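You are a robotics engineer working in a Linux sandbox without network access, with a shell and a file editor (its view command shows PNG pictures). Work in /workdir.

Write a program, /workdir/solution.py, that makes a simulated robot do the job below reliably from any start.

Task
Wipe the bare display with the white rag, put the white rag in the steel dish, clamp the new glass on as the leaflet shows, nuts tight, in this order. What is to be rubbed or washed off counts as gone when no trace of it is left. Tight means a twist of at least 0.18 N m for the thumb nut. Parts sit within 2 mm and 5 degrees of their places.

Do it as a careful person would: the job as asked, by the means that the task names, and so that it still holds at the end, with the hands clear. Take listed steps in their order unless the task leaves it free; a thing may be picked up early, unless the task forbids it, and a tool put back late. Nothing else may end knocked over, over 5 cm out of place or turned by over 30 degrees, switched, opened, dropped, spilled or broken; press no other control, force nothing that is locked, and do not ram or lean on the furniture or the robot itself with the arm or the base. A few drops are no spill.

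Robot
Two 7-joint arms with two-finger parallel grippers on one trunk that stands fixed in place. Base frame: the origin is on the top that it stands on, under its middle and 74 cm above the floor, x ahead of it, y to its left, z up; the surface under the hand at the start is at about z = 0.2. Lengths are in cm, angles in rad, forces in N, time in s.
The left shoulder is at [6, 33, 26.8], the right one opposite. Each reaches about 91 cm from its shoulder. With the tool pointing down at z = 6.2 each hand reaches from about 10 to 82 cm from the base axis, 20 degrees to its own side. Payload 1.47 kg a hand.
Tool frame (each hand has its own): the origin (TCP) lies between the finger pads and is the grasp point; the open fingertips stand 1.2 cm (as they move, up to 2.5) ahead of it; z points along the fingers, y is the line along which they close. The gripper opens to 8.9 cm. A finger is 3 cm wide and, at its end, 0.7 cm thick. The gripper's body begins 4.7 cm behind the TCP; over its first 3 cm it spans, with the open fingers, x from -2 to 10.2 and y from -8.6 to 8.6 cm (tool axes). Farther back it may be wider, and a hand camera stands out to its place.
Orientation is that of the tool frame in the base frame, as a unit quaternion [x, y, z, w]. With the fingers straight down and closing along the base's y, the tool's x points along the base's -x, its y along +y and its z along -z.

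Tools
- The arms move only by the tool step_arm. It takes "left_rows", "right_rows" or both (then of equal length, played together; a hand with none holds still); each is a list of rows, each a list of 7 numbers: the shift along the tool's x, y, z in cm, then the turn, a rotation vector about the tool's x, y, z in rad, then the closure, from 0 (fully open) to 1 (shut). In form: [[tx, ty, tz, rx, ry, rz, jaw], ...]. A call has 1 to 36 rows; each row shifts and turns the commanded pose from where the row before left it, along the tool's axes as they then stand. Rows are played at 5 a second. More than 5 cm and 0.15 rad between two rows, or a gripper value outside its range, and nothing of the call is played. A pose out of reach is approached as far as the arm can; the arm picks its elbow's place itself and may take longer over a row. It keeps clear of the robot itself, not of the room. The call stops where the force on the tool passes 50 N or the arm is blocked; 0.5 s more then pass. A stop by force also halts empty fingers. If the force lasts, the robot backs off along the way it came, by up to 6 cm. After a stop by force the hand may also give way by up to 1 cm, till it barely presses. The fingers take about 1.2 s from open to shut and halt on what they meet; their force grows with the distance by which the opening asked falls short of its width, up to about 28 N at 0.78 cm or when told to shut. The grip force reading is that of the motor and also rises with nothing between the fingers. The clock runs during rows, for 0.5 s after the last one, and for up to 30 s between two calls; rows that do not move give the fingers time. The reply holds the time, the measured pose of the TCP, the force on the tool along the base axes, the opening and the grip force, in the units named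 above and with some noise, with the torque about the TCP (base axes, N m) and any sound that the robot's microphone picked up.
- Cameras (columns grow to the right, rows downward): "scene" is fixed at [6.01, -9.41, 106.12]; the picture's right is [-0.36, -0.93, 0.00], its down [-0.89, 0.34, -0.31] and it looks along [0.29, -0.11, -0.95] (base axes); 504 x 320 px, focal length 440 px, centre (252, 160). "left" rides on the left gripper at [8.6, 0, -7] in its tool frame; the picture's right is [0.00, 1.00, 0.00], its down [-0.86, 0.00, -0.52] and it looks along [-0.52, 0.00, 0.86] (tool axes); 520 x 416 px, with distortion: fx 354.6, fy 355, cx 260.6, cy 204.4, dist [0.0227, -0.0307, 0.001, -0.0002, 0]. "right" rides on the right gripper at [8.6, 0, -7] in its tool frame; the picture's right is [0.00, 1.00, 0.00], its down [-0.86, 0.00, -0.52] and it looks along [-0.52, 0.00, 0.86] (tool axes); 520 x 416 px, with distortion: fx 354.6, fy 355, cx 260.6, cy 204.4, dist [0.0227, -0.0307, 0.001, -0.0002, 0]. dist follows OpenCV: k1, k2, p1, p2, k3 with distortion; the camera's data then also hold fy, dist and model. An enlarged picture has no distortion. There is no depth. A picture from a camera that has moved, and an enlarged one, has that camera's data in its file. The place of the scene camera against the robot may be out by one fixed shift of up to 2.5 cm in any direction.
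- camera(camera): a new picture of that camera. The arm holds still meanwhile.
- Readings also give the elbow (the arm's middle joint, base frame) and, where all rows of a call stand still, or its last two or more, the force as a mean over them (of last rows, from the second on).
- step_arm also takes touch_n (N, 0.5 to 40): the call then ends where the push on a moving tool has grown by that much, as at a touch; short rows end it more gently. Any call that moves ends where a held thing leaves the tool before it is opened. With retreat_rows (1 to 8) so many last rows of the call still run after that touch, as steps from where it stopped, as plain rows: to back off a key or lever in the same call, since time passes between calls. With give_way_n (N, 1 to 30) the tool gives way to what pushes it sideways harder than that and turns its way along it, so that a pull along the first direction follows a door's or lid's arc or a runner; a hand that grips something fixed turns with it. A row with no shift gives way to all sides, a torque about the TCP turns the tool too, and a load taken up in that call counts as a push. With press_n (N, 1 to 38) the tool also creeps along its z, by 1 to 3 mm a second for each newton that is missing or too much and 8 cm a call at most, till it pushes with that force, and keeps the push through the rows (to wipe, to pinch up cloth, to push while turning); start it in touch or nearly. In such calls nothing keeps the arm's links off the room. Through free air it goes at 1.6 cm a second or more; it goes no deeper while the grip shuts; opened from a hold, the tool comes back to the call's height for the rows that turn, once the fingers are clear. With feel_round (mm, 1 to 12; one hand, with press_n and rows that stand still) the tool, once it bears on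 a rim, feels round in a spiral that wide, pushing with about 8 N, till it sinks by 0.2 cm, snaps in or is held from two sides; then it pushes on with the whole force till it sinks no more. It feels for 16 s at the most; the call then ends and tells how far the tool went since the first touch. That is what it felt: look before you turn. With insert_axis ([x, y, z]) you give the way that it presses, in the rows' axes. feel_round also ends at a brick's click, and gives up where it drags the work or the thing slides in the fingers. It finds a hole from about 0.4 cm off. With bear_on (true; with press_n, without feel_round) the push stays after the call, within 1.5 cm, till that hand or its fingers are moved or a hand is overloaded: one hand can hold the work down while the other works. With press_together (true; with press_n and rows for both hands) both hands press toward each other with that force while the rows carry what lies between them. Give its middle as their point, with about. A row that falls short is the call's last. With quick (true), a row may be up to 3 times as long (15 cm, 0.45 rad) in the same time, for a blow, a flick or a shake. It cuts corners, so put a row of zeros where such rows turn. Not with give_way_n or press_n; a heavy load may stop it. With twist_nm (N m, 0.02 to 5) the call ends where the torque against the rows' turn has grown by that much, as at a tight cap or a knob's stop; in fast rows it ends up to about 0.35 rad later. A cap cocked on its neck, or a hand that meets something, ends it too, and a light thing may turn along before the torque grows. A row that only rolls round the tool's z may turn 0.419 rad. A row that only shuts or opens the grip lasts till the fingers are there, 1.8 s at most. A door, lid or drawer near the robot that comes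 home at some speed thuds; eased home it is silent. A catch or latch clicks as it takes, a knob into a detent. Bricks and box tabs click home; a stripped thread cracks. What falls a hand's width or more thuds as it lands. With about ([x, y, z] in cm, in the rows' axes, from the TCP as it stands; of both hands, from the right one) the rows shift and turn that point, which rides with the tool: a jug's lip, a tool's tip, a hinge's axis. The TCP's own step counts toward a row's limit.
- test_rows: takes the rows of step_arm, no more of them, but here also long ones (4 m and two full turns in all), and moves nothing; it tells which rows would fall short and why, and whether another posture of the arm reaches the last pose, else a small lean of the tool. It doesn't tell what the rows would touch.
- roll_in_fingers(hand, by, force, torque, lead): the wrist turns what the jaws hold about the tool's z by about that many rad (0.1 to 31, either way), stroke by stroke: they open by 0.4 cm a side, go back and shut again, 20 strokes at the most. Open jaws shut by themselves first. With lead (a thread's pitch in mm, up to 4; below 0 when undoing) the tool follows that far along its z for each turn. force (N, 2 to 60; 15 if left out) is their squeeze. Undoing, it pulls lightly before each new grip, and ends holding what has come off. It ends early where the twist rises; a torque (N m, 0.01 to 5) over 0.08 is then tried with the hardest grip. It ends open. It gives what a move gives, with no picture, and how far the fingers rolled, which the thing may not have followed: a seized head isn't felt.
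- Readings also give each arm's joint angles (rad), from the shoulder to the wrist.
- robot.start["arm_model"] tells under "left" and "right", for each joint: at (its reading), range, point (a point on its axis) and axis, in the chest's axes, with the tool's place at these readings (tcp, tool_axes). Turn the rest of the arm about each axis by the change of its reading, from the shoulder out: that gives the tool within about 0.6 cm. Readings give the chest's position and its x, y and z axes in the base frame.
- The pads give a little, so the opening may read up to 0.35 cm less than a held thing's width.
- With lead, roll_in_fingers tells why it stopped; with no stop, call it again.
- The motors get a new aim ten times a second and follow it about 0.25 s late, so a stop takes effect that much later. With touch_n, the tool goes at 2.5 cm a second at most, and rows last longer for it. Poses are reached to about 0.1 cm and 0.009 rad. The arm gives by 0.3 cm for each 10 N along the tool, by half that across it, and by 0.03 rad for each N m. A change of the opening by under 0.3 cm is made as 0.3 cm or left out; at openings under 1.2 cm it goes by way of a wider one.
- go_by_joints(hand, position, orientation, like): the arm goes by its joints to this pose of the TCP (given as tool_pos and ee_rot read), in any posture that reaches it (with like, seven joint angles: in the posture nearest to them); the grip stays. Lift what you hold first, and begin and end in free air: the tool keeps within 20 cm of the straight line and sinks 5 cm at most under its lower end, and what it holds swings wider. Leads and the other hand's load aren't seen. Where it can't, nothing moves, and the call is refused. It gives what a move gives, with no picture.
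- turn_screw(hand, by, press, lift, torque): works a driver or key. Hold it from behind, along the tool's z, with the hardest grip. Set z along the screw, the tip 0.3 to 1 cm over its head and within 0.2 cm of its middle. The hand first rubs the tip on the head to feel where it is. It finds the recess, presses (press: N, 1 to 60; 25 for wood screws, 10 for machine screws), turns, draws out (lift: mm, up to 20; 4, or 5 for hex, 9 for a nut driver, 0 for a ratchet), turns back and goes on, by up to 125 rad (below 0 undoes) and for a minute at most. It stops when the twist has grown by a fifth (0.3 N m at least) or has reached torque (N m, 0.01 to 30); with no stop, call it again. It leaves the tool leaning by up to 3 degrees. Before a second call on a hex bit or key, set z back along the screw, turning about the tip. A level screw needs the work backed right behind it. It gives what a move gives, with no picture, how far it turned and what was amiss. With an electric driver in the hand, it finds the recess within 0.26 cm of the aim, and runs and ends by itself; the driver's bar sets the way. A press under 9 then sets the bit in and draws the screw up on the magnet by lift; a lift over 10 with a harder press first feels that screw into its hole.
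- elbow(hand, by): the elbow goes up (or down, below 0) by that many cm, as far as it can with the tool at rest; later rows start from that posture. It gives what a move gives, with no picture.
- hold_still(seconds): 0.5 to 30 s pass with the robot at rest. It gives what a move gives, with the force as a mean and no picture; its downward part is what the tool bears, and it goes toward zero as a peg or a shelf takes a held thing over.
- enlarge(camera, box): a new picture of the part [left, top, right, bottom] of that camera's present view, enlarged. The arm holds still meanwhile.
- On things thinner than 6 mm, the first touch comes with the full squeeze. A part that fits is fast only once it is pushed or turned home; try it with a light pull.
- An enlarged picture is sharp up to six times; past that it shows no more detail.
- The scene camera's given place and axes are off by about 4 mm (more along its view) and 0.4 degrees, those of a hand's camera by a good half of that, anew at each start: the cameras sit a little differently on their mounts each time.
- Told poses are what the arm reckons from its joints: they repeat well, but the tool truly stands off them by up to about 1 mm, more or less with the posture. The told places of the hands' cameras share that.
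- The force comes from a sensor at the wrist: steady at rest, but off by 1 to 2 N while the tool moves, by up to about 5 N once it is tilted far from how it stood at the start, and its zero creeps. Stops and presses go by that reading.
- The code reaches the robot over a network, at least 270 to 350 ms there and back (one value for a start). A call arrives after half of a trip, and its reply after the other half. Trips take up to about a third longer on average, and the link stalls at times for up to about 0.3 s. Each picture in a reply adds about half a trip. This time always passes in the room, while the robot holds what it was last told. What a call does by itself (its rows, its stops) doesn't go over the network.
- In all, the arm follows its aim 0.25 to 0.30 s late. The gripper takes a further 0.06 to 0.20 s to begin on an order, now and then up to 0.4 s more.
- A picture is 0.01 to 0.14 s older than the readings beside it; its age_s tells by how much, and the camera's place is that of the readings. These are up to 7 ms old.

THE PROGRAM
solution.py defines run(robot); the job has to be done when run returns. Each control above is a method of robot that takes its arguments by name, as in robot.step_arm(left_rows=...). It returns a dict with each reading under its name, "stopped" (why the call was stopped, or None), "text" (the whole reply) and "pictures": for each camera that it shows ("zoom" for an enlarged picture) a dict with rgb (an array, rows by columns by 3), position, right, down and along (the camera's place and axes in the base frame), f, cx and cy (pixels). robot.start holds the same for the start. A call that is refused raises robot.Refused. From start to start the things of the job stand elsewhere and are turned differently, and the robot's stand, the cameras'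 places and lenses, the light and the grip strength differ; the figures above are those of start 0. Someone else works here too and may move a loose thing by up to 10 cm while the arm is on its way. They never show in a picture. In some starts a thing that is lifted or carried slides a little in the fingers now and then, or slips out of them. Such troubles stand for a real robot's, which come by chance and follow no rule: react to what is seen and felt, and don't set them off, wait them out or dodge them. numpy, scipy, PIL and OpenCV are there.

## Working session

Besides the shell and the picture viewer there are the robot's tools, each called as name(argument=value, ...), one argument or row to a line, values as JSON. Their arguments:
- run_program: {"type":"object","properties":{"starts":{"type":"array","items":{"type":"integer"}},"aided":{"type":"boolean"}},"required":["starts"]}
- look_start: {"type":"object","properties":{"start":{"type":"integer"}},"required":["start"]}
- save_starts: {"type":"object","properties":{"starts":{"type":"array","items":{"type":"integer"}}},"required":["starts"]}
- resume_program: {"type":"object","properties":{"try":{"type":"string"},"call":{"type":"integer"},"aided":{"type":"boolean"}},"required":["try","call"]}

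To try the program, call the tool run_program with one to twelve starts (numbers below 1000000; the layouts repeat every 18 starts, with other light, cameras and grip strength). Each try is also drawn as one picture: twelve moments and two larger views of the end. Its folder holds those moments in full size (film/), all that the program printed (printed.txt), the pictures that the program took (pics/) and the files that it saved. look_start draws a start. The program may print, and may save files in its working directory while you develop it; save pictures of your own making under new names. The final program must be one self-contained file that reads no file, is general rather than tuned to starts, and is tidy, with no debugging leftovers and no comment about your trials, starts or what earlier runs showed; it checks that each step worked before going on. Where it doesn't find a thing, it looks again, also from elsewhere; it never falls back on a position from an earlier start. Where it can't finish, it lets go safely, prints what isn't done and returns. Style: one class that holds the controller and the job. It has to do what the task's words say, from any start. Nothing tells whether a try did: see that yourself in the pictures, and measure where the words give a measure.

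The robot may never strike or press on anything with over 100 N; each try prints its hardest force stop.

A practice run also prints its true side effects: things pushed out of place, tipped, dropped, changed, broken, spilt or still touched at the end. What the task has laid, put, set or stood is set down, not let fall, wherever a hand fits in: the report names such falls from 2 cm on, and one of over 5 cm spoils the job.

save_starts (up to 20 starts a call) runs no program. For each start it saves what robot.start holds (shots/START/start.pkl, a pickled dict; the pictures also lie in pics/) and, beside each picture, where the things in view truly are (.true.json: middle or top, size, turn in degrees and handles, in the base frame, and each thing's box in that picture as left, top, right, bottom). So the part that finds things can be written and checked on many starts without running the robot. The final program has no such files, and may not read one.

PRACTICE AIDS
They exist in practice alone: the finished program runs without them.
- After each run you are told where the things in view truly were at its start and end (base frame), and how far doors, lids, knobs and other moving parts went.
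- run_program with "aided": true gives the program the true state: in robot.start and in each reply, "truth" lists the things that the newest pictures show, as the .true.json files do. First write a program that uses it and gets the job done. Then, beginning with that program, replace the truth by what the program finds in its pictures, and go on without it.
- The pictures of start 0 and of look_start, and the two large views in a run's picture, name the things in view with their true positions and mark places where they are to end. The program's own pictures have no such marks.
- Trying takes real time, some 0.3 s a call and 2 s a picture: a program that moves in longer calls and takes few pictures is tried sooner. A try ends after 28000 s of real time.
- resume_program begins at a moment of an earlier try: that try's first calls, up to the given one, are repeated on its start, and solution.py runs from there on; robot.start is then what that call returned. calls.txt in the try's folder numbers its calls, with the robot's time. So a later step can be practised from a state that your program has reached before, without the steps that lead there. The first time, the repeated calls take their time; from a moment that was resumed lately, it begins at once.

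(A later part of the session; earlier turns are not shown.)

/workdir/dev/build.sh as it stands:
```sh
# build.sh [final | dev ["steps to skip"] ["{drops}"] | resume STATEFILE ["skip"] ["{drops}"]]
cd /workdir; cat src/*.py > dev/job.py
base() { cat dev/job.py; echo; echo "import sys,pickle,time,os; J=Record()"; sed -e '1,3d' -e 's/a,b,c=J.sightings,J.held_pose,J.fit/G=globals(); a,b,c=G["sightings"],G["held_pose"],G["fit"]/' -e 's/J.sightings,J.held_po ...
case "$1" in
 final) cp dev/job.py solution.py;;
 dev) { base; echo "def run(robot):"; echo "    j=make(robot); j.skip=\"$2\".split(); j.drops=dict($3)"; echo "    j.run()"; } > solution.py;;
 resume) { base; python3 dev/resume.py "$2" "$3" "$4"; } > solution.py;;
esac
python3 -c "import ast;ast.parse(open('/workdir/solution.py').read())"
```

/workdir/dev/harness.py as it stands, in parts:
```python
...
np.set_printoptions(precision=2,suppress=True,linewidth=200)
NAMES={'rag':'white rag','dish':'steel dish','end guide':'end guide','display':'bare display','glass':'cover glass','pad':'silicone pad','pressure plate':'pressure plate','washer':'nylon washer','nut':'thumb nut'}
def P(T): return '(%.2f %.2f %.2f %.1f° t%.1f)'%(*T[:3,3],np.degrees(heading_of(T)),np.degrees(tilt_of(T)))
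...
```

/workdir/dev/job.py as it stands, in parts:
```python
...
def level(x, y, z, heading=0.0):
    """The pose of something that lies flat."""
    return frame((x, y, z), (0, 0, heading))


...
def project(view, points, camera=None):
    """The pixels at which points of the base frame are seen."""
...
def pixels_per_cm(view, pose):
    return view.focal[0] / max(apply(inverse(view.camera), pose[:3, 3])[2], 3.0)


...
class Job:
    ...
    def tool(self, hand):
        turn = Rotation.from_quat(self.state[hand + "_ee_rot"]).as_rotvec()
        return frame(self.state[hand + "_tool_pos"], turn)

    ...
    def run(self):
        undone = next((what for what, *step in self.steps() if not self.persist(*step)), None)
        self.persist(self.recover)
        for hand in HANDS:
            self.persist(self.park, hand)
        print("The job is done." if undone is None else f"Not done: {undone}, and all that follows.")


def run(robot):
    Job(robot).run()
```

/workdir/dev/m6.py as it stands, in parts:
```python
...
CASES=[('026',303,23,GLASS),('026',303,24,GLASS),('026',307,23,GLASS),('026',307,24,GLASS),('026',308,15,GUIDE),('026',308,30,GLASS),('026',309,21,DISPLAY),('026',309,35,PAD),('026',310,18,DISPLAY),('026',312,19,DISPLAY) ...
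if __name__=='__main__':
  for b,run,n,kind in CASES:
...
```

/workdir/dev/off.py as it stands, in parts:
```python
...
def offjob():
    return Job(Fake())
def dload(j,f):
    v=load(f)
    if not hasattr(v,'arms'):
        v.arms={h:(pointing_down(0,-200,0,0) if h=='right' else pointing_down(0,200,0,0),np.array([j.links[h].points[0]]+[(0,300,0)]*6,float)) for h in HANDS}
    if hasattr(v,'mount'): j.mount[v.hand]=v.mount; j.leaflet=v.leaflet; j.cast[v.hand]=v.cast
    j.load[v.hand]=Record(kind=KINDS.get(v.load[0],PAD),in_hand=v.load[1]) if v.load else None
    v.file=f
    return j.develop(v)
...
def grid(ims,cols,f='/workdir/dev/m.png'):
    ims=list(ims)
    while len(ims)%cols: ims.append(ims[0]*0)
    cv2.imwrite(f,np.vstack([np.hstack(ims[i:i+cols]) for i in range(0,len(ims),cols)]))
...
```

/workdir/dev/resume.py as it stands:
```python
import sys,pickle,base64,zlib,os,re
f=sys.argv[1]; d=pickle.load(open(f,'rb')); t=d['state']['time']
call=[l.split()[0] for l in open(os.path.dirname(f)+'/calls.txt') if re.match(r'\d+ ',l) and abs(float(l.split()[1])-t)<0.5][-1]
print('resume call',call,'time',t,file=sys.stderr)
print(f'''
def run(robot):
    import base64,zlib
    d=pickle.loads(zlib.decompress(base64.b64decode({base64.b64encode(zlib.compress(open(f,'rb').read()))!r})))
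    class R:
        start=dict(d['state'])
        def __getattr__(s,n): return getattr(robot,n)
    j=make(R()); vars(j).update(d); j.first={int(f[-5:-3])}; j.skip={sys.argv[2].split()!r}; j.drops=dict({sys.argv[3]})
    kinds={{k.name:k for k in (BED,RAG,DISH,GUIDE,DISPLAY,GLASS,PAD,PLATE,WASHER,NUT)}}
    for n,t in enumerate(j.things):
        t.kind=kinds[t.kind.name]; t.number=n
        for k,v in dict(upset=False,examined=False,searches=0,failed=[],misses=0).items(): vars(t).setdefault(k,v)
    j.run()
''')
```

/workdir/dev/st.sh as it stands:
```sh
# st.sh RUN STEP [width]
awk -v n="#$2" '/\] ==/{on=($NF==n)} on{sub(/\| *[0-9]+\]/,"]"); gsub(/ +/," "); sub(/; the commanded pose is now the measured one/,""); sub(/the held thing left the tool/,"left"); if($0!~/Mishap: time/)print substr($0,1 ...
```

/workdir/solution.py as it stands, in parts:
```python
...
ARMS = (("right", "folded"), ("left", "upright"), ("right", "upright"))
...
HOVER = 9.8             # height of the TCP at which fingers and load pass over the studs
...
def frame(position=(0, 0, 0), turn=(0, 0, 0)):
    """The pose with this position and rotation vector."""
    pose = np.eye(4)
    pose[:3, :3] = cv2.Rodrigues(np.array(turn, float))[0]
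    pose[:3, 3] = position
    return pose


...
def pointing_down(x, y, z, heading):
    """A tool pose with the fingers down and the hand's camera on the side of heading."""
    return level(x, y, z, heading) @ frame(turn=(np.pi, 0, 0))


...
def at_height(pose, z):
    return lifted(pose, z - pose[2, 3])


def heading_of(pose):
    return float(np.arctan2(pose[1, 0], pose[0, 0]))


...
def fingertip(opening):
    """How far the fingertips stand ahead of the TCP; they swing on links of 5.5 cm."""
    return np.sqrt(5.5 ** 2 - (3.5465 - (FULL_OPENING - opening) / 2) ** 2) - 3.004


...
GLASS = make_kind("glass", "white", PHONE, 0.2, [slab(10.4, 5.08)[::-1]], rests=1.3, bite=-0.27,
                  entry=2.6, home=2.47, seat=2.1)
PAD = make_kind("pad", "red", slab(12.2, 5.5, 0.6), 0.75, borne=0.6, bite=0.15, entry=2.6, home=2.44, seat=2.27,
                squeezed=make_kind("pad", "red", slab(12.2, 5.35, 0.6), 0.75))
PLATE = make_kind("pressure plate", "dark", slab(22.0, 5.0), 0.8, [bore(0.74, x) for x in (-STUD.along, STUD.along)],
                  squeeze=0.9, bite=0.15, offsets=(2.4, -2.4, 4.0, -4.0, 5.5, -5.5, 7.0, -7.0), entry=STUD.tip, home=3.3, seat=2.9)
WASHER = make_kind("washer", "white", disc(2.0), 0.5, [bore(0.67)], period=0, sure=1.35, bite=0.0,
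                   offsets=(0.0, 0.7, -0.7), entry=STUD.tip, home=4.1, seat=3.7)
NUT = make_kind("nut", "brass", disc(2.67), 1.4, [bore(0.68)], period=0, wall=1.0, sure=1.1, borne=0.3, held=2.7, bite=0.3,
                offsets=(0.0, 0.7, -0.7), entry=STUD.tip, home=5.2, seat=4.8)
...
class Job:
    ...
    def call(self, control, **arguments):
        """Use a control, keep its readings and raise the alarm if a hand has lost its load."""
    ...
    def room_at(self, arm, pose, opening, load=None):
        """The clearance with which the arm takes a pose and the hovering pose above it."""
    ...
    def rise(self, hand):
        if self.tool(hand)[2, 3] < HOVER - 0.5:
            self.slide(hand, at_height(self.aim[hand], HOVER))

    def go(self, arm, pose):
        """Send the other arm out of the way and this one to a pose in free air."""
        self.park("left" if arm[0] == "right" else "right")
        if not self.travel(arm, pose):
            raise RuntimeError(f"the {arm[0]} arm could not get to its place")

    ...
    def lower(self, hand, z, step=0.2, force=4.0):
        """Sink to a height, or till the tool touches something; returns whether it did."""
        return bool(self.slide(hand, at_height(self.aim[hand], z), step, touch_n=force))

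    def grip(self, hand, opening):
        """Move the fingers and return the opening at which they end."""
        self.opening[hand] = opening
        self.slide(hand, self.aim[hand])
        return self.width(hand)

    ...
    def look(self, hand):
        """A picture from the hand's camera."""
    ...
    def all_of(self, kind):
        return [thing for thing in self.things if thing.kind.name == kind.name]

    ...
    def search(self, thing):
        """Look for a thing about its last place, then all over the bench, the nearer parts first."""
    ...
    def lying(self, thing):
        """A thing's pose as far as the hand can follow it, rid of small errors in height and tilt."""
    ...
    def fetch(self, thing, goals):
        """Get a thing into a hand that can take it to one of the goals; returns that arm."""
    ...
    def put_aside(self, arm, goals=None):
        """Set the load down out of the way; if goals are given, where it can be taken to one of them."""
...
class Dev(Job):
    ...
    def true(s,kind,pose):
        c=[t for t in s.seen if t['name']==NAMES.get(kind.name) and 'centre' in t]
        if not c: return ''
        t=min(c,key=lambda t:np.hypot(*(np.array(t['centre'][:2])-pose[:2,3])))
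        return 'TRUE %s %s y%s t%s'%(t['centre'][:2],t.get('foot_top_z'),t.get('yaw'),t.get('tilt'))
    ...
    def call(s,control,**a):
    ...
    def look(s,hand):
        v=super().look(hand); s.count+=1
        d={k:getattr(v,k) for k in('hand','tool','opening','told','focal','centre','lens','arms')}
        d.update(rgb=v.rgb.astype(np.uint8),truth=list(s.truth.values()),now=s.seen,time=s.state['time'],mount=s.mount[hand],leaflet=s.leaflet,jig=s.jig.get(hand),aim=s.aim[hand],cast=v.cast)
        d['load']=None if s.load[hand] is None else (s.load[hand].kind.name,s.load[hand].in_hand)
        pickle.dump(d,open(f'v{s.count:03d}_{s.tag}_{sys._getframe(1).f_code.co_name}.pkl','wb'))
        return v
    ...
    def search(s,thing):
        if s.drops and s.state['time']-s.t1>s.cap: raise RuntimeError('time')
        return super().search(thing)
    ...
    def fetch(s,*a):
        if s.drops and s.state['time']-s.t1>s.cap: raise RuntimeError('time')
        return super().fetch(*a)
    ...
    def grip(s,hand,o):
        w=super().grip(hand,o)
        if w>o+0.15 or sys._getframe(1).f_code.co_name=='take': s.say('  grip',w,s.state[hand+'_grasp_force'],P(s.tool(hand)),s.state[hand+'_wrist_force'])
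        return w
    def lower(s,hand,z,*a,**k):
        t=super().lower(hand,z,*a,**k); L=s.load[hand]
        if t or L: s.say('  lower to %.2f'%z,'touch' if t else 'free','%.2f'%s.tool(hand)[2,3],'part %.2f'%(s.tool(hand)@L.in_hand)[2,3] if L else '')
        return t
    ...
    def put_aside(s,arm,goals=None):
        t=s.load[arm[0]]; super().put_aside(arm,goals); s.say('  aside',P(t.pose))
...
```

View /workdir/runs/028_start431/film.png

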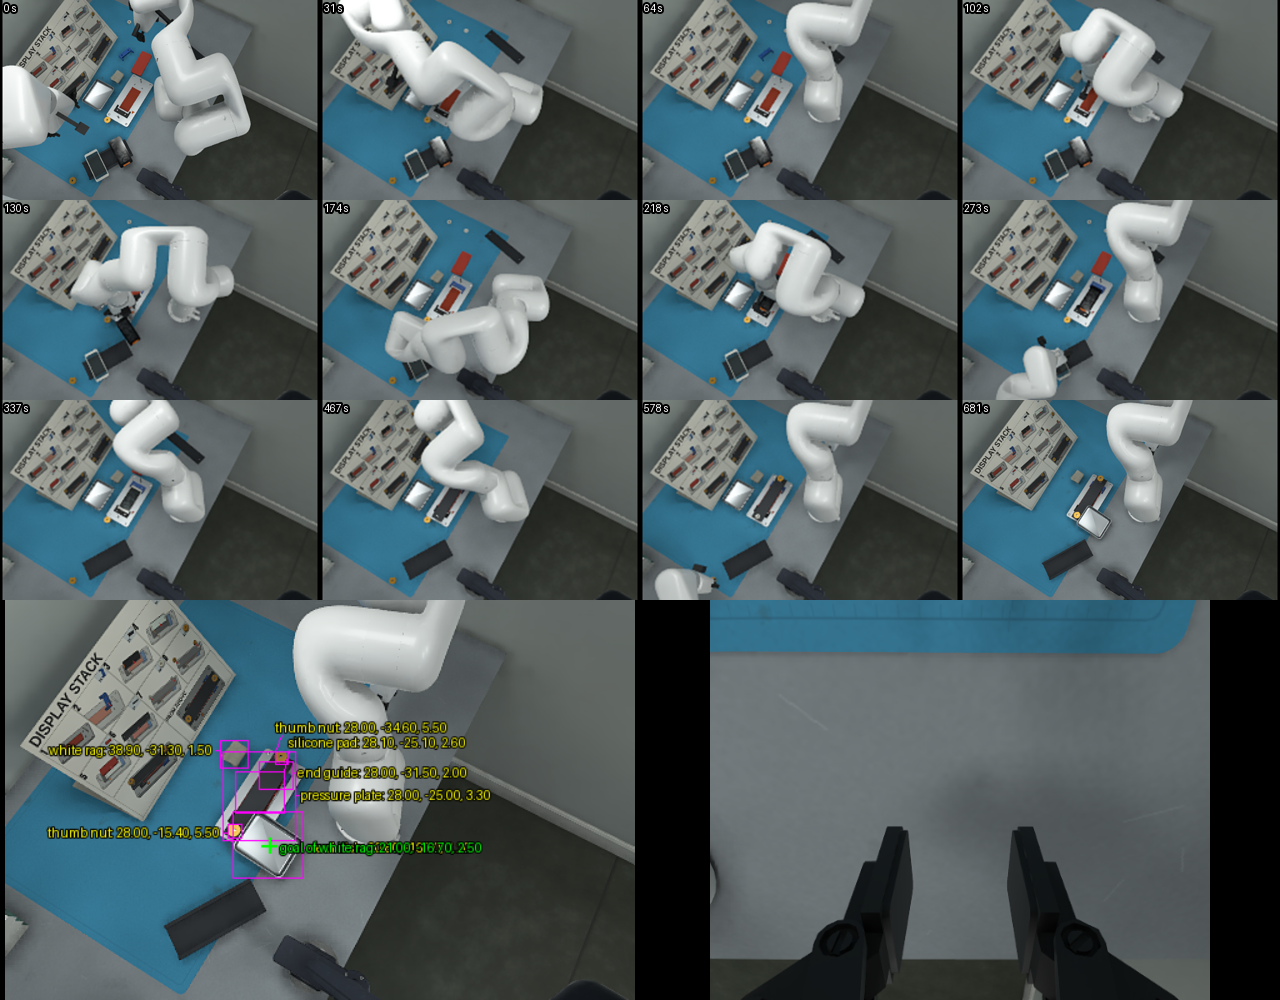

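```bash
cd /workdir && sh dev/st.sh 028_start431 13 | tail -9; echo; sh dev/st.sh 028_start421 6 | tail -n +6; echo; sh dev/st.sh 028_start423 7 | tail -n +6; echo;  sh dev/st.sh 028_start424 5 | tail -n +6;  sh dev/st.sh 028_start424 6 | tail -n +6; echo; sh dev/st.sh 028_start430 9 | tail -n +6
```

```text
[ 636.9] take ('right', 'folded') (39.90 -12.55 3.11 180.0° t0.0) open 4.1 merit -0.70 off 0.0 FEEL 
[ 644.7] lower to 2.51 touch 2.99 
[ 651.5] grip 2.88 20.5 (39.93 -12.53 3.06 -180.0° t0.1) [1.0, 0.3, 2.2]
[ 653.2] hold 78 (-0.06 -0.20 -0.02 -0.0° t2.6) 1.00/0.62 at (39.92 -12.40 6.78 180.0° t2.7) TRUE [39.7, -12.4] [6.9, 8.3] y113.0 t0
[ 658.0] hold 79 (0.19 -0.01 0.06 -0.0° t3.2) 0.90/1.00 at (28.15 -15.22 6.21 89.9° t3.4) TRUE [28.0, -15.2] [6.1, 7.7] y23.0 t3
[ 661.5] lower to 7.21 touch 8.54 part 5.68
[ 671.7] STOPPED step_arm stopped in row 3 (right hand): it sank and bears again, or is held from two sides
[ 671.7] FELT {'the right tool went since the first touch': [-0.06, 0.0, -0.16]}
[ 674.4] sits 80 True (0.03 0.02 0.13 -0.0° t0.3) 0.96/0.96 TRUE [28.0, -15.4] [4.8, 6.2] y20.0 t0

[ 224.8] DROP 0.3 (28.79 2.40 9.95 -156.5° t0.2)
[ 229.4] LOST in step_arm None [[28.0, 47.95, 21.99], [28.42, -5.36, 9.96]] [8.87, 5.13]
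Mishap: the display slipped out of the fingers.
[ 259.5] examine 33 display True (28.36 0.62 1.13 30.7° t21.0) 0.75+0.89/1.00 0.75+0.89/1.00 0.75+0.88/1.00 TRUE [28.4, 0.6] [0.2, 2.4] y31.0 t19
[ 270.7] verify 34 True (28.36 0.59 1.13 30.5° t20.4) 0.97/0.52
[ 270.7] take ('left', 'upright') (32.92 4.27 3.31 -149.3° t21.0) open 7.1 merit -686.43 off -5.8 FEEL RELAY
[ 277.0] lower to 2.48 touch 3.72 
Mishap: the fingers met something at the display.
[ 291.2] examine 36 display True (28.35 0.64 1.18 30.5° t22.4) 0.71+0.87/1.00 0.71+0.87/1.00 0.71+0.87/1.00 TRUE [28.4, 0.6] [0.2, 2.4] y31.0 t19
[ 302.2] verify 37 True (28.35 0.58 1.18 30.4° t22.3) 0.91/0.57
[ 302.2] take ('left', 'upright') (31.89 3.74 3.32 -149.5° t22.4) open 7.1 merit -689.81 off -4.6 FEEL RELAY
[ 308.5] lower to 2.50 touch 3.87 
Mishap: the fingers met something at the display.
[ 331.6] examine 39 display True (28.47 0.43 1.21 30.5° t14.9) 0.69+0.85/1.00 0.69+0.85/1.00 0.73+0.75/1.00 TRUE [28.4, 0.6] [0.2, 2.4] y31.0 t19
[ 344.7] verify 40 True (28.42 0.60 1.04 30.7° t15.8) 0.83/0.89
[ 344.7] take ('left', 'upright') (27.05 0.24 3.31 -149.5° t14.9) open 6.4 merit -1.21 off 1.3 FEEL 
[ 351.9] lower to 2.66 touch 3.15 
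[ 354.4] grip 5.08 3.7 (27.14 0.17 3.49 -149.4° t15.2) [-0.3, -0.5, 5.6]
[ 356.4] grip 6.41 0.0 (27.12 0.18 3.49 -149.4° t15.1) [-0.5, -0.4, 0.4]
Mishap: the fingers did not close on the display.
[ 366.2] examine 42 display True (28.35 0.65 1.22 30.7° t22.8) 0.76+0.84/1.00 0.76+0.84/1.00 0.76+0.84/1.00 TRUE [28.4, 0.6] [0.2, 2.4] y31.0 t19
[ 377.7] verify 43 True (28.44 0.64 1.17 30.7° t22.0) 0.83/0.86
[ 377.7] take ('left', 'upright') (32.87 4.36 3.37 30.7° t22.8) open 7.1 merit -690.31 off 5.8 FEEL RELAY
[ 384.2] lower to 2.54 touch 3.90 
Mishap: the fingers met something at the display.
Not done place_on_jig display

[ 230.3] DROP 0.3 (23.35 -2.62 9.79 -169.4° t0.5)
[ 235.2] LOST in step_arm None [[27.96, 47.96, 22.0], [24.23, -6.62, 9.73]] [8.89, 5.08]
Mishap: the glass slipped out of the fingers.
[ 249.6] examine 29 glass True (24.65 -9.26 0.86 12.4° t13.2) 0.94+0.99/1.00 0.94+0.99/1.00 0.94+0.98/1.00 TRUE [24.7, -9.4] [0.2, 1.6] y12.0 t13
[ 258.0] verify 30 True (24.71 -9.25 0.85 12.4° t12.8) 0.93/1.00
[ 258.0] take ('left', 'upright') (19.09 -11.00 3.03 -167.6° t13.2) open 7.1 merit -12.53 off 5.8 FEEL RELAY
[ 266.1] lower to 2.21 touch 2.78 
[ 268.7] grip 5.08 0.0 (19.08 -11.01 3.05 -167.6° t13.1) [0.1, -0.1, 2.5]
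[ 270.3] grip 7.09 0.1 (19.10 -11.02 2.95 -167.6° t13.1) [0.3, -0.1, 0.0]
Mishap: the fingers did not close on the glass.
[ 284.1] examine 32 glass True (24.66 -9.17 0.86 11.8° t13.9) 0.92+0.94/1.00 0.92+0.94/1.00 0.92+0.93/1.00 TRUE [24.7, -9.3] [0.2, 1.6] y12.0 t12
[ 292.5] verify 33 True (24.70 -9.16 0.88 11.8° t13.0) 0.95/1.00
[ 292.5] take ('left', 'upright') (20.22 -10.64 3.02 -168.2° t13.9) open 7.1 merit -16.34 off 4.6 FEEL RELAY
[ 300.1] lower to 2.20 touch 2.84 
[ 303.1] grip 5.08 0.7 (20.25 -10.66 3.15 -168.3° t14.0) [0.7, -0.2, 0.2]
[ 304.7] grip 7.09 0.1 (20.24 -10.65 3.14 -168.3° t14.0) [0.4, -0.2, -0.2]
Mishap: the fingers did not close on the glass.
[ 328.5] examine 35 glass True (24.61 -9.12 0.95 10.8° t11.7) 0.68+0.76/1.00 TRUE [24.7, -9.3] [0.2, 1.6] y12.0 t13
[ 338.4] verify 36 True (24.62 -9.13 0.86 11.4° t12.5) 1.00/1.00
[ 338.4] take ('left', 'upright') (24.63 -9.57 3.13 10.8° t11.7) open 6.4 merit -2.12 off -0.0 FEEL 
[ 345.6] lower to 2.49 touch 3.43 
Mishap: the fingers met something at the glass.
[ 359.4] examine 38 glass True (24.64 -9.09 0.86 11.5° t12.7) 0.93+0.91/1.00 0.93+0.91/1.00 0.93+0.91/1.00 TRUE [24.7, -9.3] [0.2, 1.6] y12.0 t13
[ 368.4] verify 39 True (24.66 -9.14 0.84 11.4° t12.8) 1.00/0.61
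[ 368.4] take ('left', 'upright') (19.05 -10.73 3.03 11.5° t12.7) open 7.1 merit -16.21 off -5.8 FEEL RELAY
[ 376.1] lower to 2.20 touch 2.74 
[ 378.9] grip 5.08 0.3 (19.09 -10.80 3.08 11.3° t12.7) [0.4, -1.2, 1.7]
[ 380.6] grip 7.13 0.0 (19.07 -10.75 2.96 11.3° t12.8) [0.2, -0.2, 0.1]
Mishap: the fingers did not close on the glass.
Not done place_on_jig glass

[ 103.8] DROP 0.0 (40.87 -42.41 7.71 -3.6° t0.2)
[ 108.8] LOST in step_arm None [[28.14, 47.97, 22.01], [40.88, -42.38, 7.72]] [8.89, 6.16]
Mishap: the end guide slipped out of the fingers.
[ 121.6] examine 16 end guide False (40.83 -42.43 0.20 176.4° t0.0) TRUE [42.7, -42.2] [0.2, 3.5] y-81.0 t90
[ 136.4] examine 19 end guide False (40.83 -42.43 0.20 176.4° t0.0) TRUE [42.7, -42.2] [0.2, 3.5] y-81.0 t90
Mishap: the end guide was not found.
Not done place_on_jig guide
[ 272.4] DROP 0.0 (28.04 0.84 8.18 -155.8° t0.2)
[ 277.6] LOST in step_arm None [[28.0, 0.86, 8.18], [27.97, -56.02, 30.0]] [5.11, 6.55]
Mishap: the display slipped out of the fingers.
[ 291.7] examine 40 display True (28.00 0.88 1.26 24.4° t0.0) 0.71+0.88/1.00 0.71+0.86/1.00 0.66+0.87/1.00 TRUE [27.9, 0.8] [1.3, 1.6] y24.0 t0
[ 300.7] verify 41 True (28.03 0.86 1.30 24.4° t0.3) 0.91/1.00
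[ 300.7] take ('left', 'upright') (28.00 0.88 3.26 -155.6° t0.0) open 7.1 merit 4.19 off 0.0 
[ 309.1] grip 5.69 15.4 (28.00 0.88 3.36 -155.8° t0.3) [-0.1, -0.6, 0.5]
[ 310.8] hold 42 (-0.03 -0.01 -0.07 0.1° t0.2) 0.96/1.00 at (28.01 0.92 7.89 24.4° t0.1) TRUE [27.9, 0.9] [7.8, 8.2] y24.0 t0
[ 314.5] LOST in go_by_joints stopped (left hand): left [[28.94, -5.43, 10.65], [27.96, -56.04, 30.0]] [5.07, 6.55]
Mishap: the display slipped out of the fingers.
[ 325.2] examine 44 display True (27.53 -5.27 3.53 99.4° t27.7) 0.73+0.82/1.00 0.73+0.81/1.00 0.73+0.81/1.00 TRUE [27.4, -5.3] [0.5, 6.9] y99.0 t27
Mishap: the left arm could not get to its place.
Mishap: the left arm could not get to its place.
Mishap: the left arm could not get to its place.
Mishap: the left arm could not get to its place.
Not done place_on_jig display

[ 390.6] hold 48 (0.09 -0.03 0.11 -0.1° t0.2) 0.98/0.57 at (20.13 -42.81 7.47 94.8° t0.2) TRUE [20.1, -42.7] [7.5, 8.3] y-85.0 t0
[ 393.4] DROP 0.6 (25.26 -24.73 9.87 95.2° t0.3)
[ 397.9] LOST in step_arm None [[28.1, 47.95, 22.01], [26.62, -20.14, 9.84]] [6.72, 4.03]
Mishap: the pressure plate slipped out of the fingers.
[ 426.2] REFUSED go_by_joints it found no way there; nothing moved {'position': [22.01, -31.87, 20.9], 'like': [1.33, 0.77, 0.0, 0.99, -0.0, 1.38, 0.03]}
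[ 433.0] examine 52 pressure plate True (20.63 -26.65 0.81 105.5° t16.9) 0.64+0.96/1.00 0.64+0.96/1.00 0.64+0.96/1.00 TRUE [20.5, -26.5] [0.0, 2.4] y-75.0 t164
[ 448.5] REFUSED go_by_joints it found no way there; nothing moved {'position': [22.16, -35.0, 9.8], 'like': [2.11, 0.66, -2.91, 3.04, -2.5, -0.7, -0.02]}
Mishap: the right arm could not get to its place.
[ 448.5] REFUSED go_by_joints it found no way there; nothing moved {'position': [22.16, -35.0, 9.8], 'like': [2.11, 0.66, -2.91, 3.04, -2.5, -0.7, -0.02]}
Mishap: the right arm could not get to its place.
[ 448.5] REFUSED go_by_joints it found no way there; nothing moved {'position': [22.16, -35.0, 9.8], 'like': [2.11, 0.66, -2.91, 3.04, -2.5, -0.7, -0.02]}
Mishap: the right arm could not get to its place.
[ 448.5] REFUSED go_by_joints it found no way there; nothing moved {'position': [22.16, -35.0, 9.8], 'like': [2.11, 0.66, -2.91, 3.04, -2.5, -0.7, -0.02]}
Mishap: the right arm could not get to its place.
[ 448.5] REFUSED go_by_joints it found no way there; nothing moved {'position': [22.16, -35.0, 9.8], 'like': [2.11, 0.66, -2.91, 3.04, -2.5, -0.7, -0.02]}
Mishap: the right arm could not get to its place.
Not done place_on_jig plate
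```

```bash
cd /workdir/dev && grep -h "examine.*nut" ../runs/028_start42[0489]/log.txt ../runs/028_start422/log.txt | sed 's/| *[0-9]*\]/]/; s/  */ /g' | awk '{print}' | grep -v " t0$" | cut -c1-170 | head -30; cat > m9.py <<'E'
from off import *
j=offjob(); ims=[]
def crop(run,n,name,pick,half=2.6):
    v=dload(j,glob.glob(f'/workdir/runs/{run}/v{n:03d}_*')[0])
    t=[t for t in v.now if t['name']==name]
    t=min(t,key=lambda t:np.hypot(*(np.array(t['centre'][:2])-(v.tool[:2,3] if pick is None else pick))))
    c=project(v,np.array(t['centre'],float)); r=half*pixels_per_cm(v,level(*t['centre']))
    im=cv2.getRectSubPix(np.clip(v.rgb*1.3,0,255)[...,::-1].astype(np.uint8),(int(2*r),int(2*r)),tuple(map(float,c)))
    im=cv2.resize(im,(250,250),interpolation=cv2.INTER_CUBIC); cv2.putText(im,f"{run[-3:]}/{n} t{t['tilt']} y{t['yaw']:.0f}",(3,14),0,0.5,(255,255,255),1); return im
if __name__=='__main__':
    A=sys.argv[1:]
    for a in A:
        run,ns,*k=a.split(':')
        for n in ns.split(','): ims.append(crop(run,int(n),k[0] if k else 'thumb nut',None,5 if k else 2.6))
    grid(ims,6)
E
```

```text
[ 706.0] examine 75 nut True (30.12 7.61 -0.03 15.4° t14.2) 0.54+0.70/1.00 0.54+0.70/1.00 0.54+0.59/1.00 TRUE [30.1, 7.6] [0.2, 1.6] y-72.0 t180
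[ 718.3] examine 88 nut False (29.71 -17.97 0.20 90.2° t0.0) 0.47+0.42/1.00 0.46+0.32/1.00 0.35+0.42/1.00 TRUE [36.5, -17.8] [-0.3, 3.3] y89.0 t90
[ 748.0] examine 91 nut False (29.71 -17.97 0.20 90.2° t0.0) 0.46+0.39/1.00 0.45+0.38/1.00 0.37+0.42/1.00 TRUE [36.5, -17.8] [-0.3, 3.3] y89.0 t90
[ 906.4] examine 112 nut True (27.56 -22.14 3.99 14.6° t39.0) 0.29+0.81/1.00 0.29+0.81/1.00 0.30+0.79/1.00 TRUE [28.0, -22.4] [2.7, 6.1] y-111.0 t40
[ 640.7] examine 76 nut True (40.75 1.58 -0.07 149.4° t14.7) 0.54+0.71/1.00 0.54+0.69/1.00 0.54+0.67/1.00 TRUE [40.5, 1.6] [0.2, 1.6] y46.0 t180
[ 694.6] examine 82 nut True (23.08 -5.32 3.80 89.6° t1.6) 0.66+0.60/1.00 0.66+0.60/1.00 0.68+0.58/1.00 TRUE [23.0, -5.4] [4.2, 5.6] y-45.0 t180
[ 750.4] examine 88 nut True (22.95 -5.30 4.08 86.3° t22.8) 0.60+0.59/1.00 0.55+0.57/1.00 0.63+0.47/1.00 TRUE [23.0, -5.4] [4.2, 5.6] y89.0 t180
[ 626.1] examine 72 nut False (29.59 -17.12 0.20 89.9° t0.0) 0.50+0.46/1.00 0.45+0.44/1.00 0.41+0.42/1.00 TRUE [35.5, -16.1] [-0.3, 3.3] y98.0 t90
[ 655.2] examine 75 nut False (29.59 -17.12 0.20 89.9° t0.0) 0.51+0.47/1.00 0.44+0.42/1.00 0.43+0.41/1.00 TRUE [35.5, -16.1] [-0.3, 3.3] y98.0 t90
[ 813.6] examine 96 nut True (38.30 -14.30 0.17 -89.8° t0.0) 0.77+0.71/1.00 0.84+0.58/1.00 0.64+0.76/1.00 TRUE [38.2, -14.2] [0.6, 2.0] y-170.0 t180
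[ 910.2] examine 113 nut True (34.13 -13.79 0.65 -84.8° t31.1) 0.55+0.69/1.00 0.56+0.58/1.00 0.52+0.58/1.00 TRUE [34.5, -13.6] [-0.1, 3.2] y71.0 t144
```

```bash
cd /workdir/dev && python3 m9.py 028_start420:74,75,76,77,71,72 028_start424:90,91,111,112 028_start429:74,75 028_start428:75,76,77,78,81,82 028_start422:95,96,112,113 028_start424:15,16:"end guide"
```

```text
(no output)
```

View /workdir/dev/m.png

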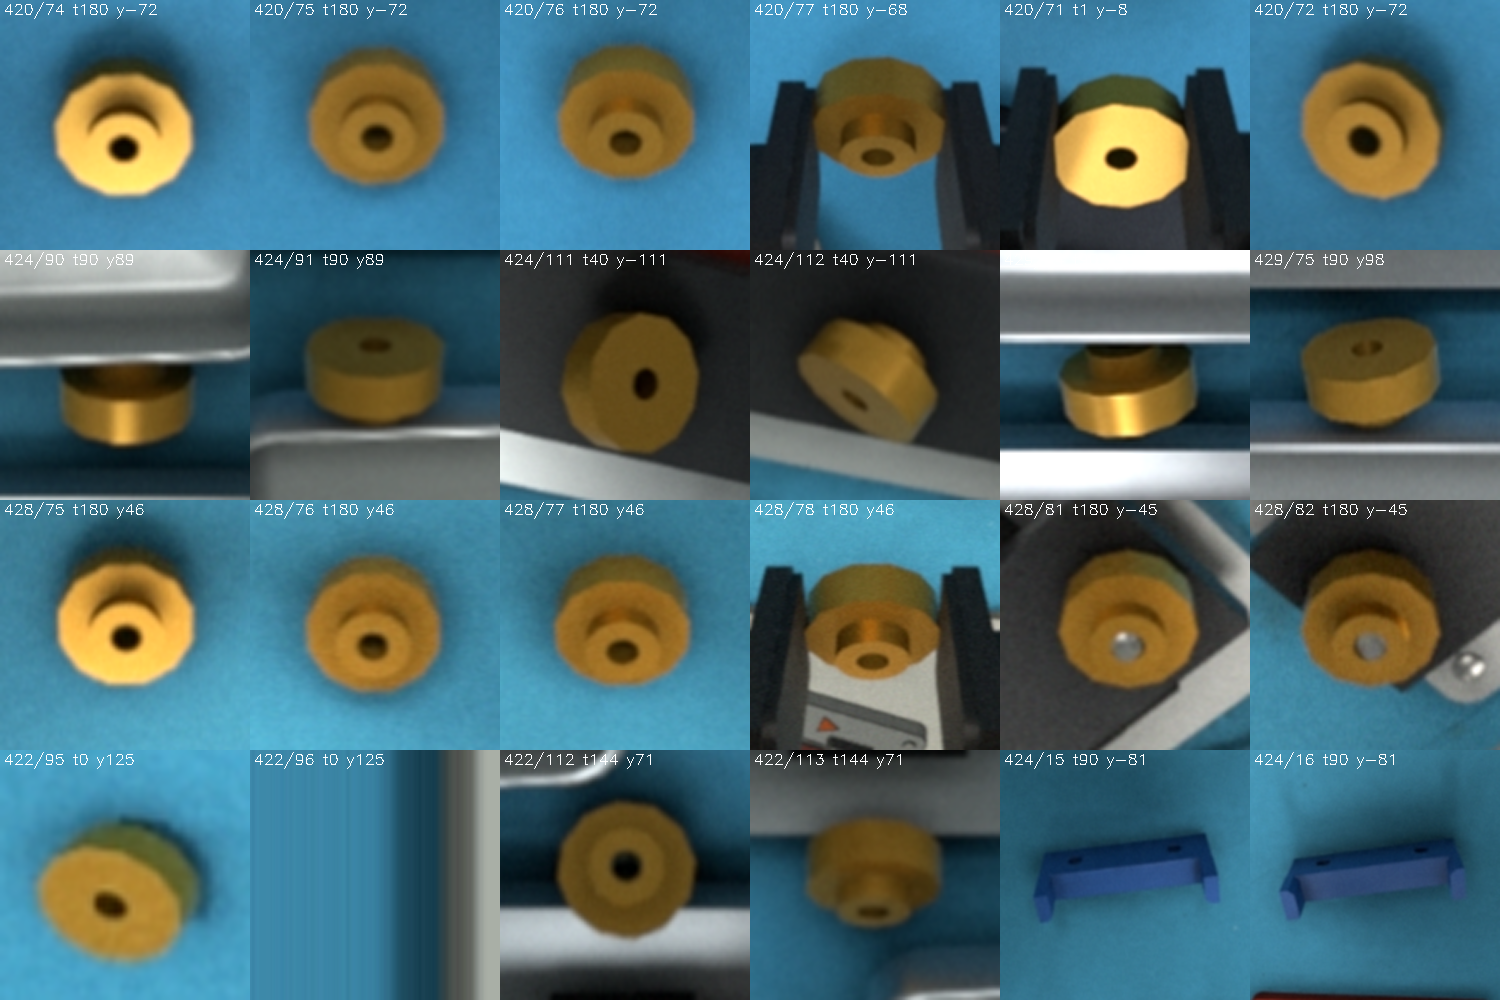

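```bash
cd /workdir && cat > dev/x1.py <<'E'
def experiment(j):
    def where(t,h):
        j.look(h); return j.true(t.kind,t.pose)
    def drag(t,press,way):
        p=j.lying(t); 
        for arm in ARMS:
            pose=pointing_down(*p[:2,3],HOVER,heading_of(p)+np.pi/2*0)
            ok=[q for q in (pose,pose@frame(turn=(0,0,np.pi))) if j.room_at(arm,at_height(q,3),1.0)>0.5]
            if ok: break
        h=arm[0]; j.go(arm,ok[0]); j.grip(h,4.0); a=where(t,h); j.grip(h,0.0)
        j.lower(h,p[2,3]+t.kind.size[2]+fingertip(0)+1,step=0.5); j.lower(h,p[2,3]+fingertip(0),force=2.5)
        rows=j.rows(h,j.aim[h],frame((*way,0))@j.aim[h],0.4)
        r=j.call('step_arm',**{h+'_rows':rows},press_n=press); j.aim[h]=j.tool(h); f=j.state[h+'_wrist_force']
        j.rise(h); j.grip(h,4.0); print('Mishap-X',t.kind.name,press,way,a,'->',where(t,h),f)
        t.upset=True; j.search(t)
    g=j.all_of(GLASS)[0]; arm=j.fetch(g,[j.jig['right']@level(0,0,2.1,a) for a in (0,np.pi)]); g.origin=None; j.put_aside(arm); j.search(g)
    drag(g,3,(0,-3)); drag(g,8,(0,3))
    for k in (PLATE,NUT,WASHER,PAD): drag(j.all_of(k)[0],4,(2,-2))
    for arm in ARMS:
      for x,y in ((40,5),(45,-45),(35,-50),(30,10)):
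        print('Mishap-X',arm,x,y,[round(j.room_at(arm,level(x,y,2.6,a)@frame(turn=(0,-1.13,0))@pointing_down(0,0,0,0),4.0),1) for a in np.arange(8)*np.pi/4])
E
sh dev/build.sh resume runs/028_start425/state05.st && sed -i 's/^    j.run()$/    experiment(j)/' solution.py && cat dev/x1.py >> solution.py
```

```text
resume call 34 time 80.1
```

```bash
cd /workdir && ls src dev | head -80 && wc -l src/*.py solution.py && cat dev/x1.py && cp -r src dev/src_v2 2>/dev/null; ls dev/src_v2
```

```text
dev:
__pycache__
base.py
build.sh
cal0.npy
cs.py
e1.py
e2.py
e3.py
e4.py
e5.py
e6.py
ed.py
exp_mech.py
h1.py
harness.py
j1.py
j2.py
j3.py
j4.py
job.py
kin.py
lg.sh
m.png
m1.py
m2.png
m2.py
m3.py
m4.py
m5.py
m6.py
m7.py
m8.py
m9.py
mont.py
off.py
p1.py
resume.py
show.py
sm.py
src_v1
st.sh
t1.py
t2.py
t3.py
tk.py
v1.py
v10.py
v11.py
v2.py
v3.py
v4.py
v5.py
v6.py
v7.py
v8.py
v9.py
vis.py
w1.py
w2.py
w3.py
w4.py
w5.py
w6.py
w7.py
x1.py

src:
a_head.py
b_geom.py
b_parts.py
b_sight.py
c_motion.py
d_vision.py
e_plan.py
f_handle.py
g_job.py
    41 src/a_head.py
    93 src/b_geom.py
    82 src/b_parts.py
   364 src/b_sight.py
   305 src/c_motion.py
   198 src/d_vision.py
   111 src/e_plan.py
   172 src/f_handle.py
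   176 src/g_job.py
  1708 solution.py
  3250 total
def experiment(j):
    def where(t,h):
        j.look(h); return j.true(t.kind,t.pose)
    def drag(t,press,way):
        p=j.lying(t); 
        for arm in ARMS:
            pose=pointing_down(*p[:2,3],HOVER,heading_of(p)+np.pi/2*0)
            ok=[q for q in (pose,pose@frame(turn=(0,0,np.pi))) if j.room_at(arm,at_height(q,3),1.0)>0.5]
            if ok: break
        h=arm[0]; j.go(arm,ok[0]); j.grip(h,4.0); a=where(t,h); j.grip(h,0.0)
        j.lower(h,p[2,3]+t.kind.size[2]+fingertip(0)+1,step=0.5); j.lower(h,p[2,3]+fingertip(0),force=2.5)
        rows=j.rows(h,j.aim[h],frame((*way,0))@j.aim[h],0.4)
        r=j.call('step_arm',**{h+'_rows':rows},press_n=press); j.aim[h]=j.tool(h); f=j.state[h+'_wrist_force']
        j.rise(h); j.grip(h,4.0); print('Mishap-X',t.kind.name,press,way,a,'->',where(t,h),f)
        t.upset=True; j.search(t)
    g=j.all_of(GLASS)[0]; arm=j.fetch(g,[j.jig['right']@level(0,0,2.1,a) for a in (0,np.pi)]); g.origin=None; j.put_aside(arm); j.search(g)
    drag(g,3,(0,-3)); drag(g,8,(0,3))
    for k in (PLATE,NUT,WASHER,PAD): drag(j.all_of(k)[0],4,(2,-2))
    for arm in ARMS:
      for x,y in ((40,5),(45,-45),(35,-50),(30,10)):
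        print('Mishap-X',arm,x,y,[round(j.room_at(arm,level(x,y,2.6,a)@frame(turn=(0,-1.13,0))@pointing_down(0,0,0,0),4.0),1) for a in np.arange(8)*np.pi/4])
a_head.py
b_geom.py
b_parts.py
b_sight.py
c_motion.py
d_vision.py
e_plan.py
f_handle.py
g_job.py
```

resume_program(
  try="028_start425",
  call=34,
  aided=true,
)

```text
start 425: the program ran to its end; ended at 326 s after 123 calls; force stops 0; side effects: none; picture: runs/029_start425/film.png
truly, at the start (base frame, cm): white rag middle [38.9, -26.3, 1.5], its own corners [[40.6, -23.7, 2.2], [41.4, -24.4, 1.6], [41.2, -24.4, 1.0], [39.9, -24.1, 0.5]], 31% lying open; bare display middle [20.2, 2.6, 1.5], turned -13.0 degrees; dish top [41.5, -14.8, 0.6], turned -90.0 degrees; end guide middle [35.1, -59.5, 0.8], turned -66.0 degrees; cover glass middle [22.6, 13.3, 1.4], turned -13.0 degrees; silicone pad middle [45.2, -41.6, 0.6], turned 129.0 degrees; pressure plate middle [19.6, -58.3, 0.6], turned 133.0 degrees; nylon washer middle [48.1, -56.0, 0.5], turned 157.0 degrees; thumb nut middle [36.7, 17.2, 0.9], turned 102.0 degrees; thumb nut middle [22.1, -6.9, 0.9], turned -56.0 degrees; steel dish middle [41.5, -14.8, 1.3], turned -90.0 degrees; glass rest middle [21.5, 8.5, 0.8], turned -103.0 degrees; leaflet middle [64.3, -27.4, 13.5], turned -88.0 degrees
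truly, at the end (base frame, cm): white rag middle [38.9, -26.3, 1.5], its own corners [[40.6, -23.7, 2.2], [41.4, -24.4, 1.6], [41.2, -24.4, 1.0], [39.9, -24.1, 0.5]], 31% lying open; bare display middle [20.2, 2.6, 1.5], turned -13.0 degrees; dish top [41.5, -14.8, 0.6], turned -90.0 degrees; end guide middle [35.1, -59.5, 0.8], turned -66.0 degrees; cover glass middle [32.1, 10.2, 0.3], turned -90.0 degrees; silicone pad middle [45.9, -42.3, 0.6], turned 129.0 degrees; pressure plate middle [21.0, -59.7, 0.6], turned 133.0 degrees; thumb nut middle [37.8, 16.1, 0.9], turned 102.0 degrees; thumb nut middle [22.1, -6.9, 0.9], turned -56.0 degrees; leaflet middle [64.3, -27.4, 13.5], turned -88.0 degrees; steel dish middle [41.5, -14.8, 1.3], turned -90.0 degrees; heat tape roll middle [68.5, -72.0, 1.0], turned -90.0 degrees; stock carton middle [65.1, 31.4, 7.5], turned 3.0 degrees; stock carton middle [65.3, 31.7, 4.5], turned 0.0 degrees
Mishap-X
Mishap-X
Mishap-X
Mishap-X
Mishap-X
Mishap-X
Mishap-X
Mishap-X
Mishap-X
Mishap-X
Mishap-X
Mishap-X
Mishap-X
Mishap-X
Mishap-X
Mishap-X
Mishap-X
Mishap-X
```

```bash
cd /workdir && ls runs/029_start425; grep -n "Mishap-X" runs/029_start425/log.txt | cut -c1-260
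```

```text
calls.txt
film
film.png
log.txt
pics
printed.txt
solution.py
v001_v_fetch.pkl
v002_v_check_hold.pkl
v003_v_look_from.pkl
v004_v_look_from.pkl
v005_v_where.pkl
v006_v_where.pkl
v007_v_look_from.pkl
v008_v_look_from.pkl
v009_v_where.pkl
v010_v_where.pkl
v011_v_look_from.pkl
v012_v_look_from.pkl
v013_v_where.pkl
v014_v_where.pkl
v015_v_look_from.pkl
v016_v_look_from.pkl
v017_v_where.pkl
v018_v_where.pkl
v019_v_look_from.pkl
v020_v_look_from.pkl
v021_v_where.pkl
v022_v_where.pkl
v023_v_look_from.pkl
v024_v_look_from.pkl
v025_v_where.pkl
v026_v_where.pkl
v027_v_look_from.pkl
v028_v_look_from.pkl
10:Mishap-X glass 3 (0, -3) TRUE [32.1, 9.9] [0.2, 0.4] y-90.0 t0 -> TRUE [32.1, 7.4] [0.2, 0.4] y-90.0 t0 [-0.8, 0.8, 2.9]
12:Mishap-X glass 8 (0, 3) TRUE [32.1, 7.4] [0.2, 0.4] y-90.0 t0 -> TRUE [32.1, 10.2] [0.2, 0.4] y-90.0 t0 [-0.7, -2.7, 8.2]
15:Mishap-X pressure plate 4 (2, -2) TRUE [19.6, -58.3] [0.0, 1.2] y133.0 t1 -> TRUE [21.0, -59.7] [0.2, 1.0] y133.0 t0 [-1.3, 1.0, 3.0]
18:Mishap-X nut 4 (2, -2) TRUE [36.7, 17.2] [0.2, 1.6] y102.0 t0 -> TRUE [37.8, 16.1] [0.2, 1.6] y102.0 t0 [-1.1, 0.4, 3.3]
21:Mishap-X washer 4 (2, -2) TRUE [48.1, -56.0] [0.2, 0.7] y157.0 t0 -> TRUE [50.0, -57.9] [0.2, 0.7] y157.0 t0 [-1.2, 0.2, 4.0]
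24:Mishap-X pad 4 (2, -2) TRUE [45.2, -41.6] [0.2, 0.9] y129.0 t0 -> TRUE [45.9, -42.3] [0.2, 0.9] y129.0 t0 [-2.1, 1.9, 3.7]
26:Mishap-X ('right', 'folded') 40 5 [-2.8, -inf, 5.7, -7.6, -inf, -inf, -inf, -inf]
27:Mishap-X ('right', 'folded') 45 -45 [7.2, 6.1, 5.4, -inf, -inf, -inf, 2.0, 4.6]
28:Mishap-X ('right', 'folded') 35 -50 [13.3, 5.8, 1.0, -inf, -inf, -1.4, 8.2, 2.0]
29:Mishap-X ('right', 'folded') 30 10 [-6.6, -1.9, 14.6, 0.6, -inf, -inf, -inf, -inf]
30:Mishap-X ('left', 'upright') 40 5 [2.3, -2.4, 1.0, -inf, 7.4, 12.4, 13.4, -inf]
31:Mishap-X ('left', 'upright') 45 -45 [-inf, -inf, -inf, -inf, -inf, -inf, -inf, -inf]
32:Mishap-X ('left', 'upright') 35 -50 [-inf, -inf, -inf, -inf, -inf, -inf, -inf, -inf]
33:Mishap-X ('left', 'upright') 30 10 [6.3, -3.2, -0.6, -inf, 16.2, 18.4, 14.7, -inf]
34:Mishap-X ('right', 'upright') 40 5 [-2.1, 4.5, 10.3, 2.9, 0.3, -inf, -inf, -5.6]
35:Mishap-X ('right', 'upright') 45 -45 [7.2, 6.1, 5.4, 2.5, -5.0, -0.6, 3.9, 3.5]
36:Mishap-X ('right', 'upright') 35 -50 [-inf, 15.3, 6.1, 11.2, 3.8, 8.5, -0.1, -inf]
37:Mishap-X ('right', 'upright') 30 10 [-3.7, 2.2, 11.0, 13.0, 8.9, -inf, -inf, -3.6]
```

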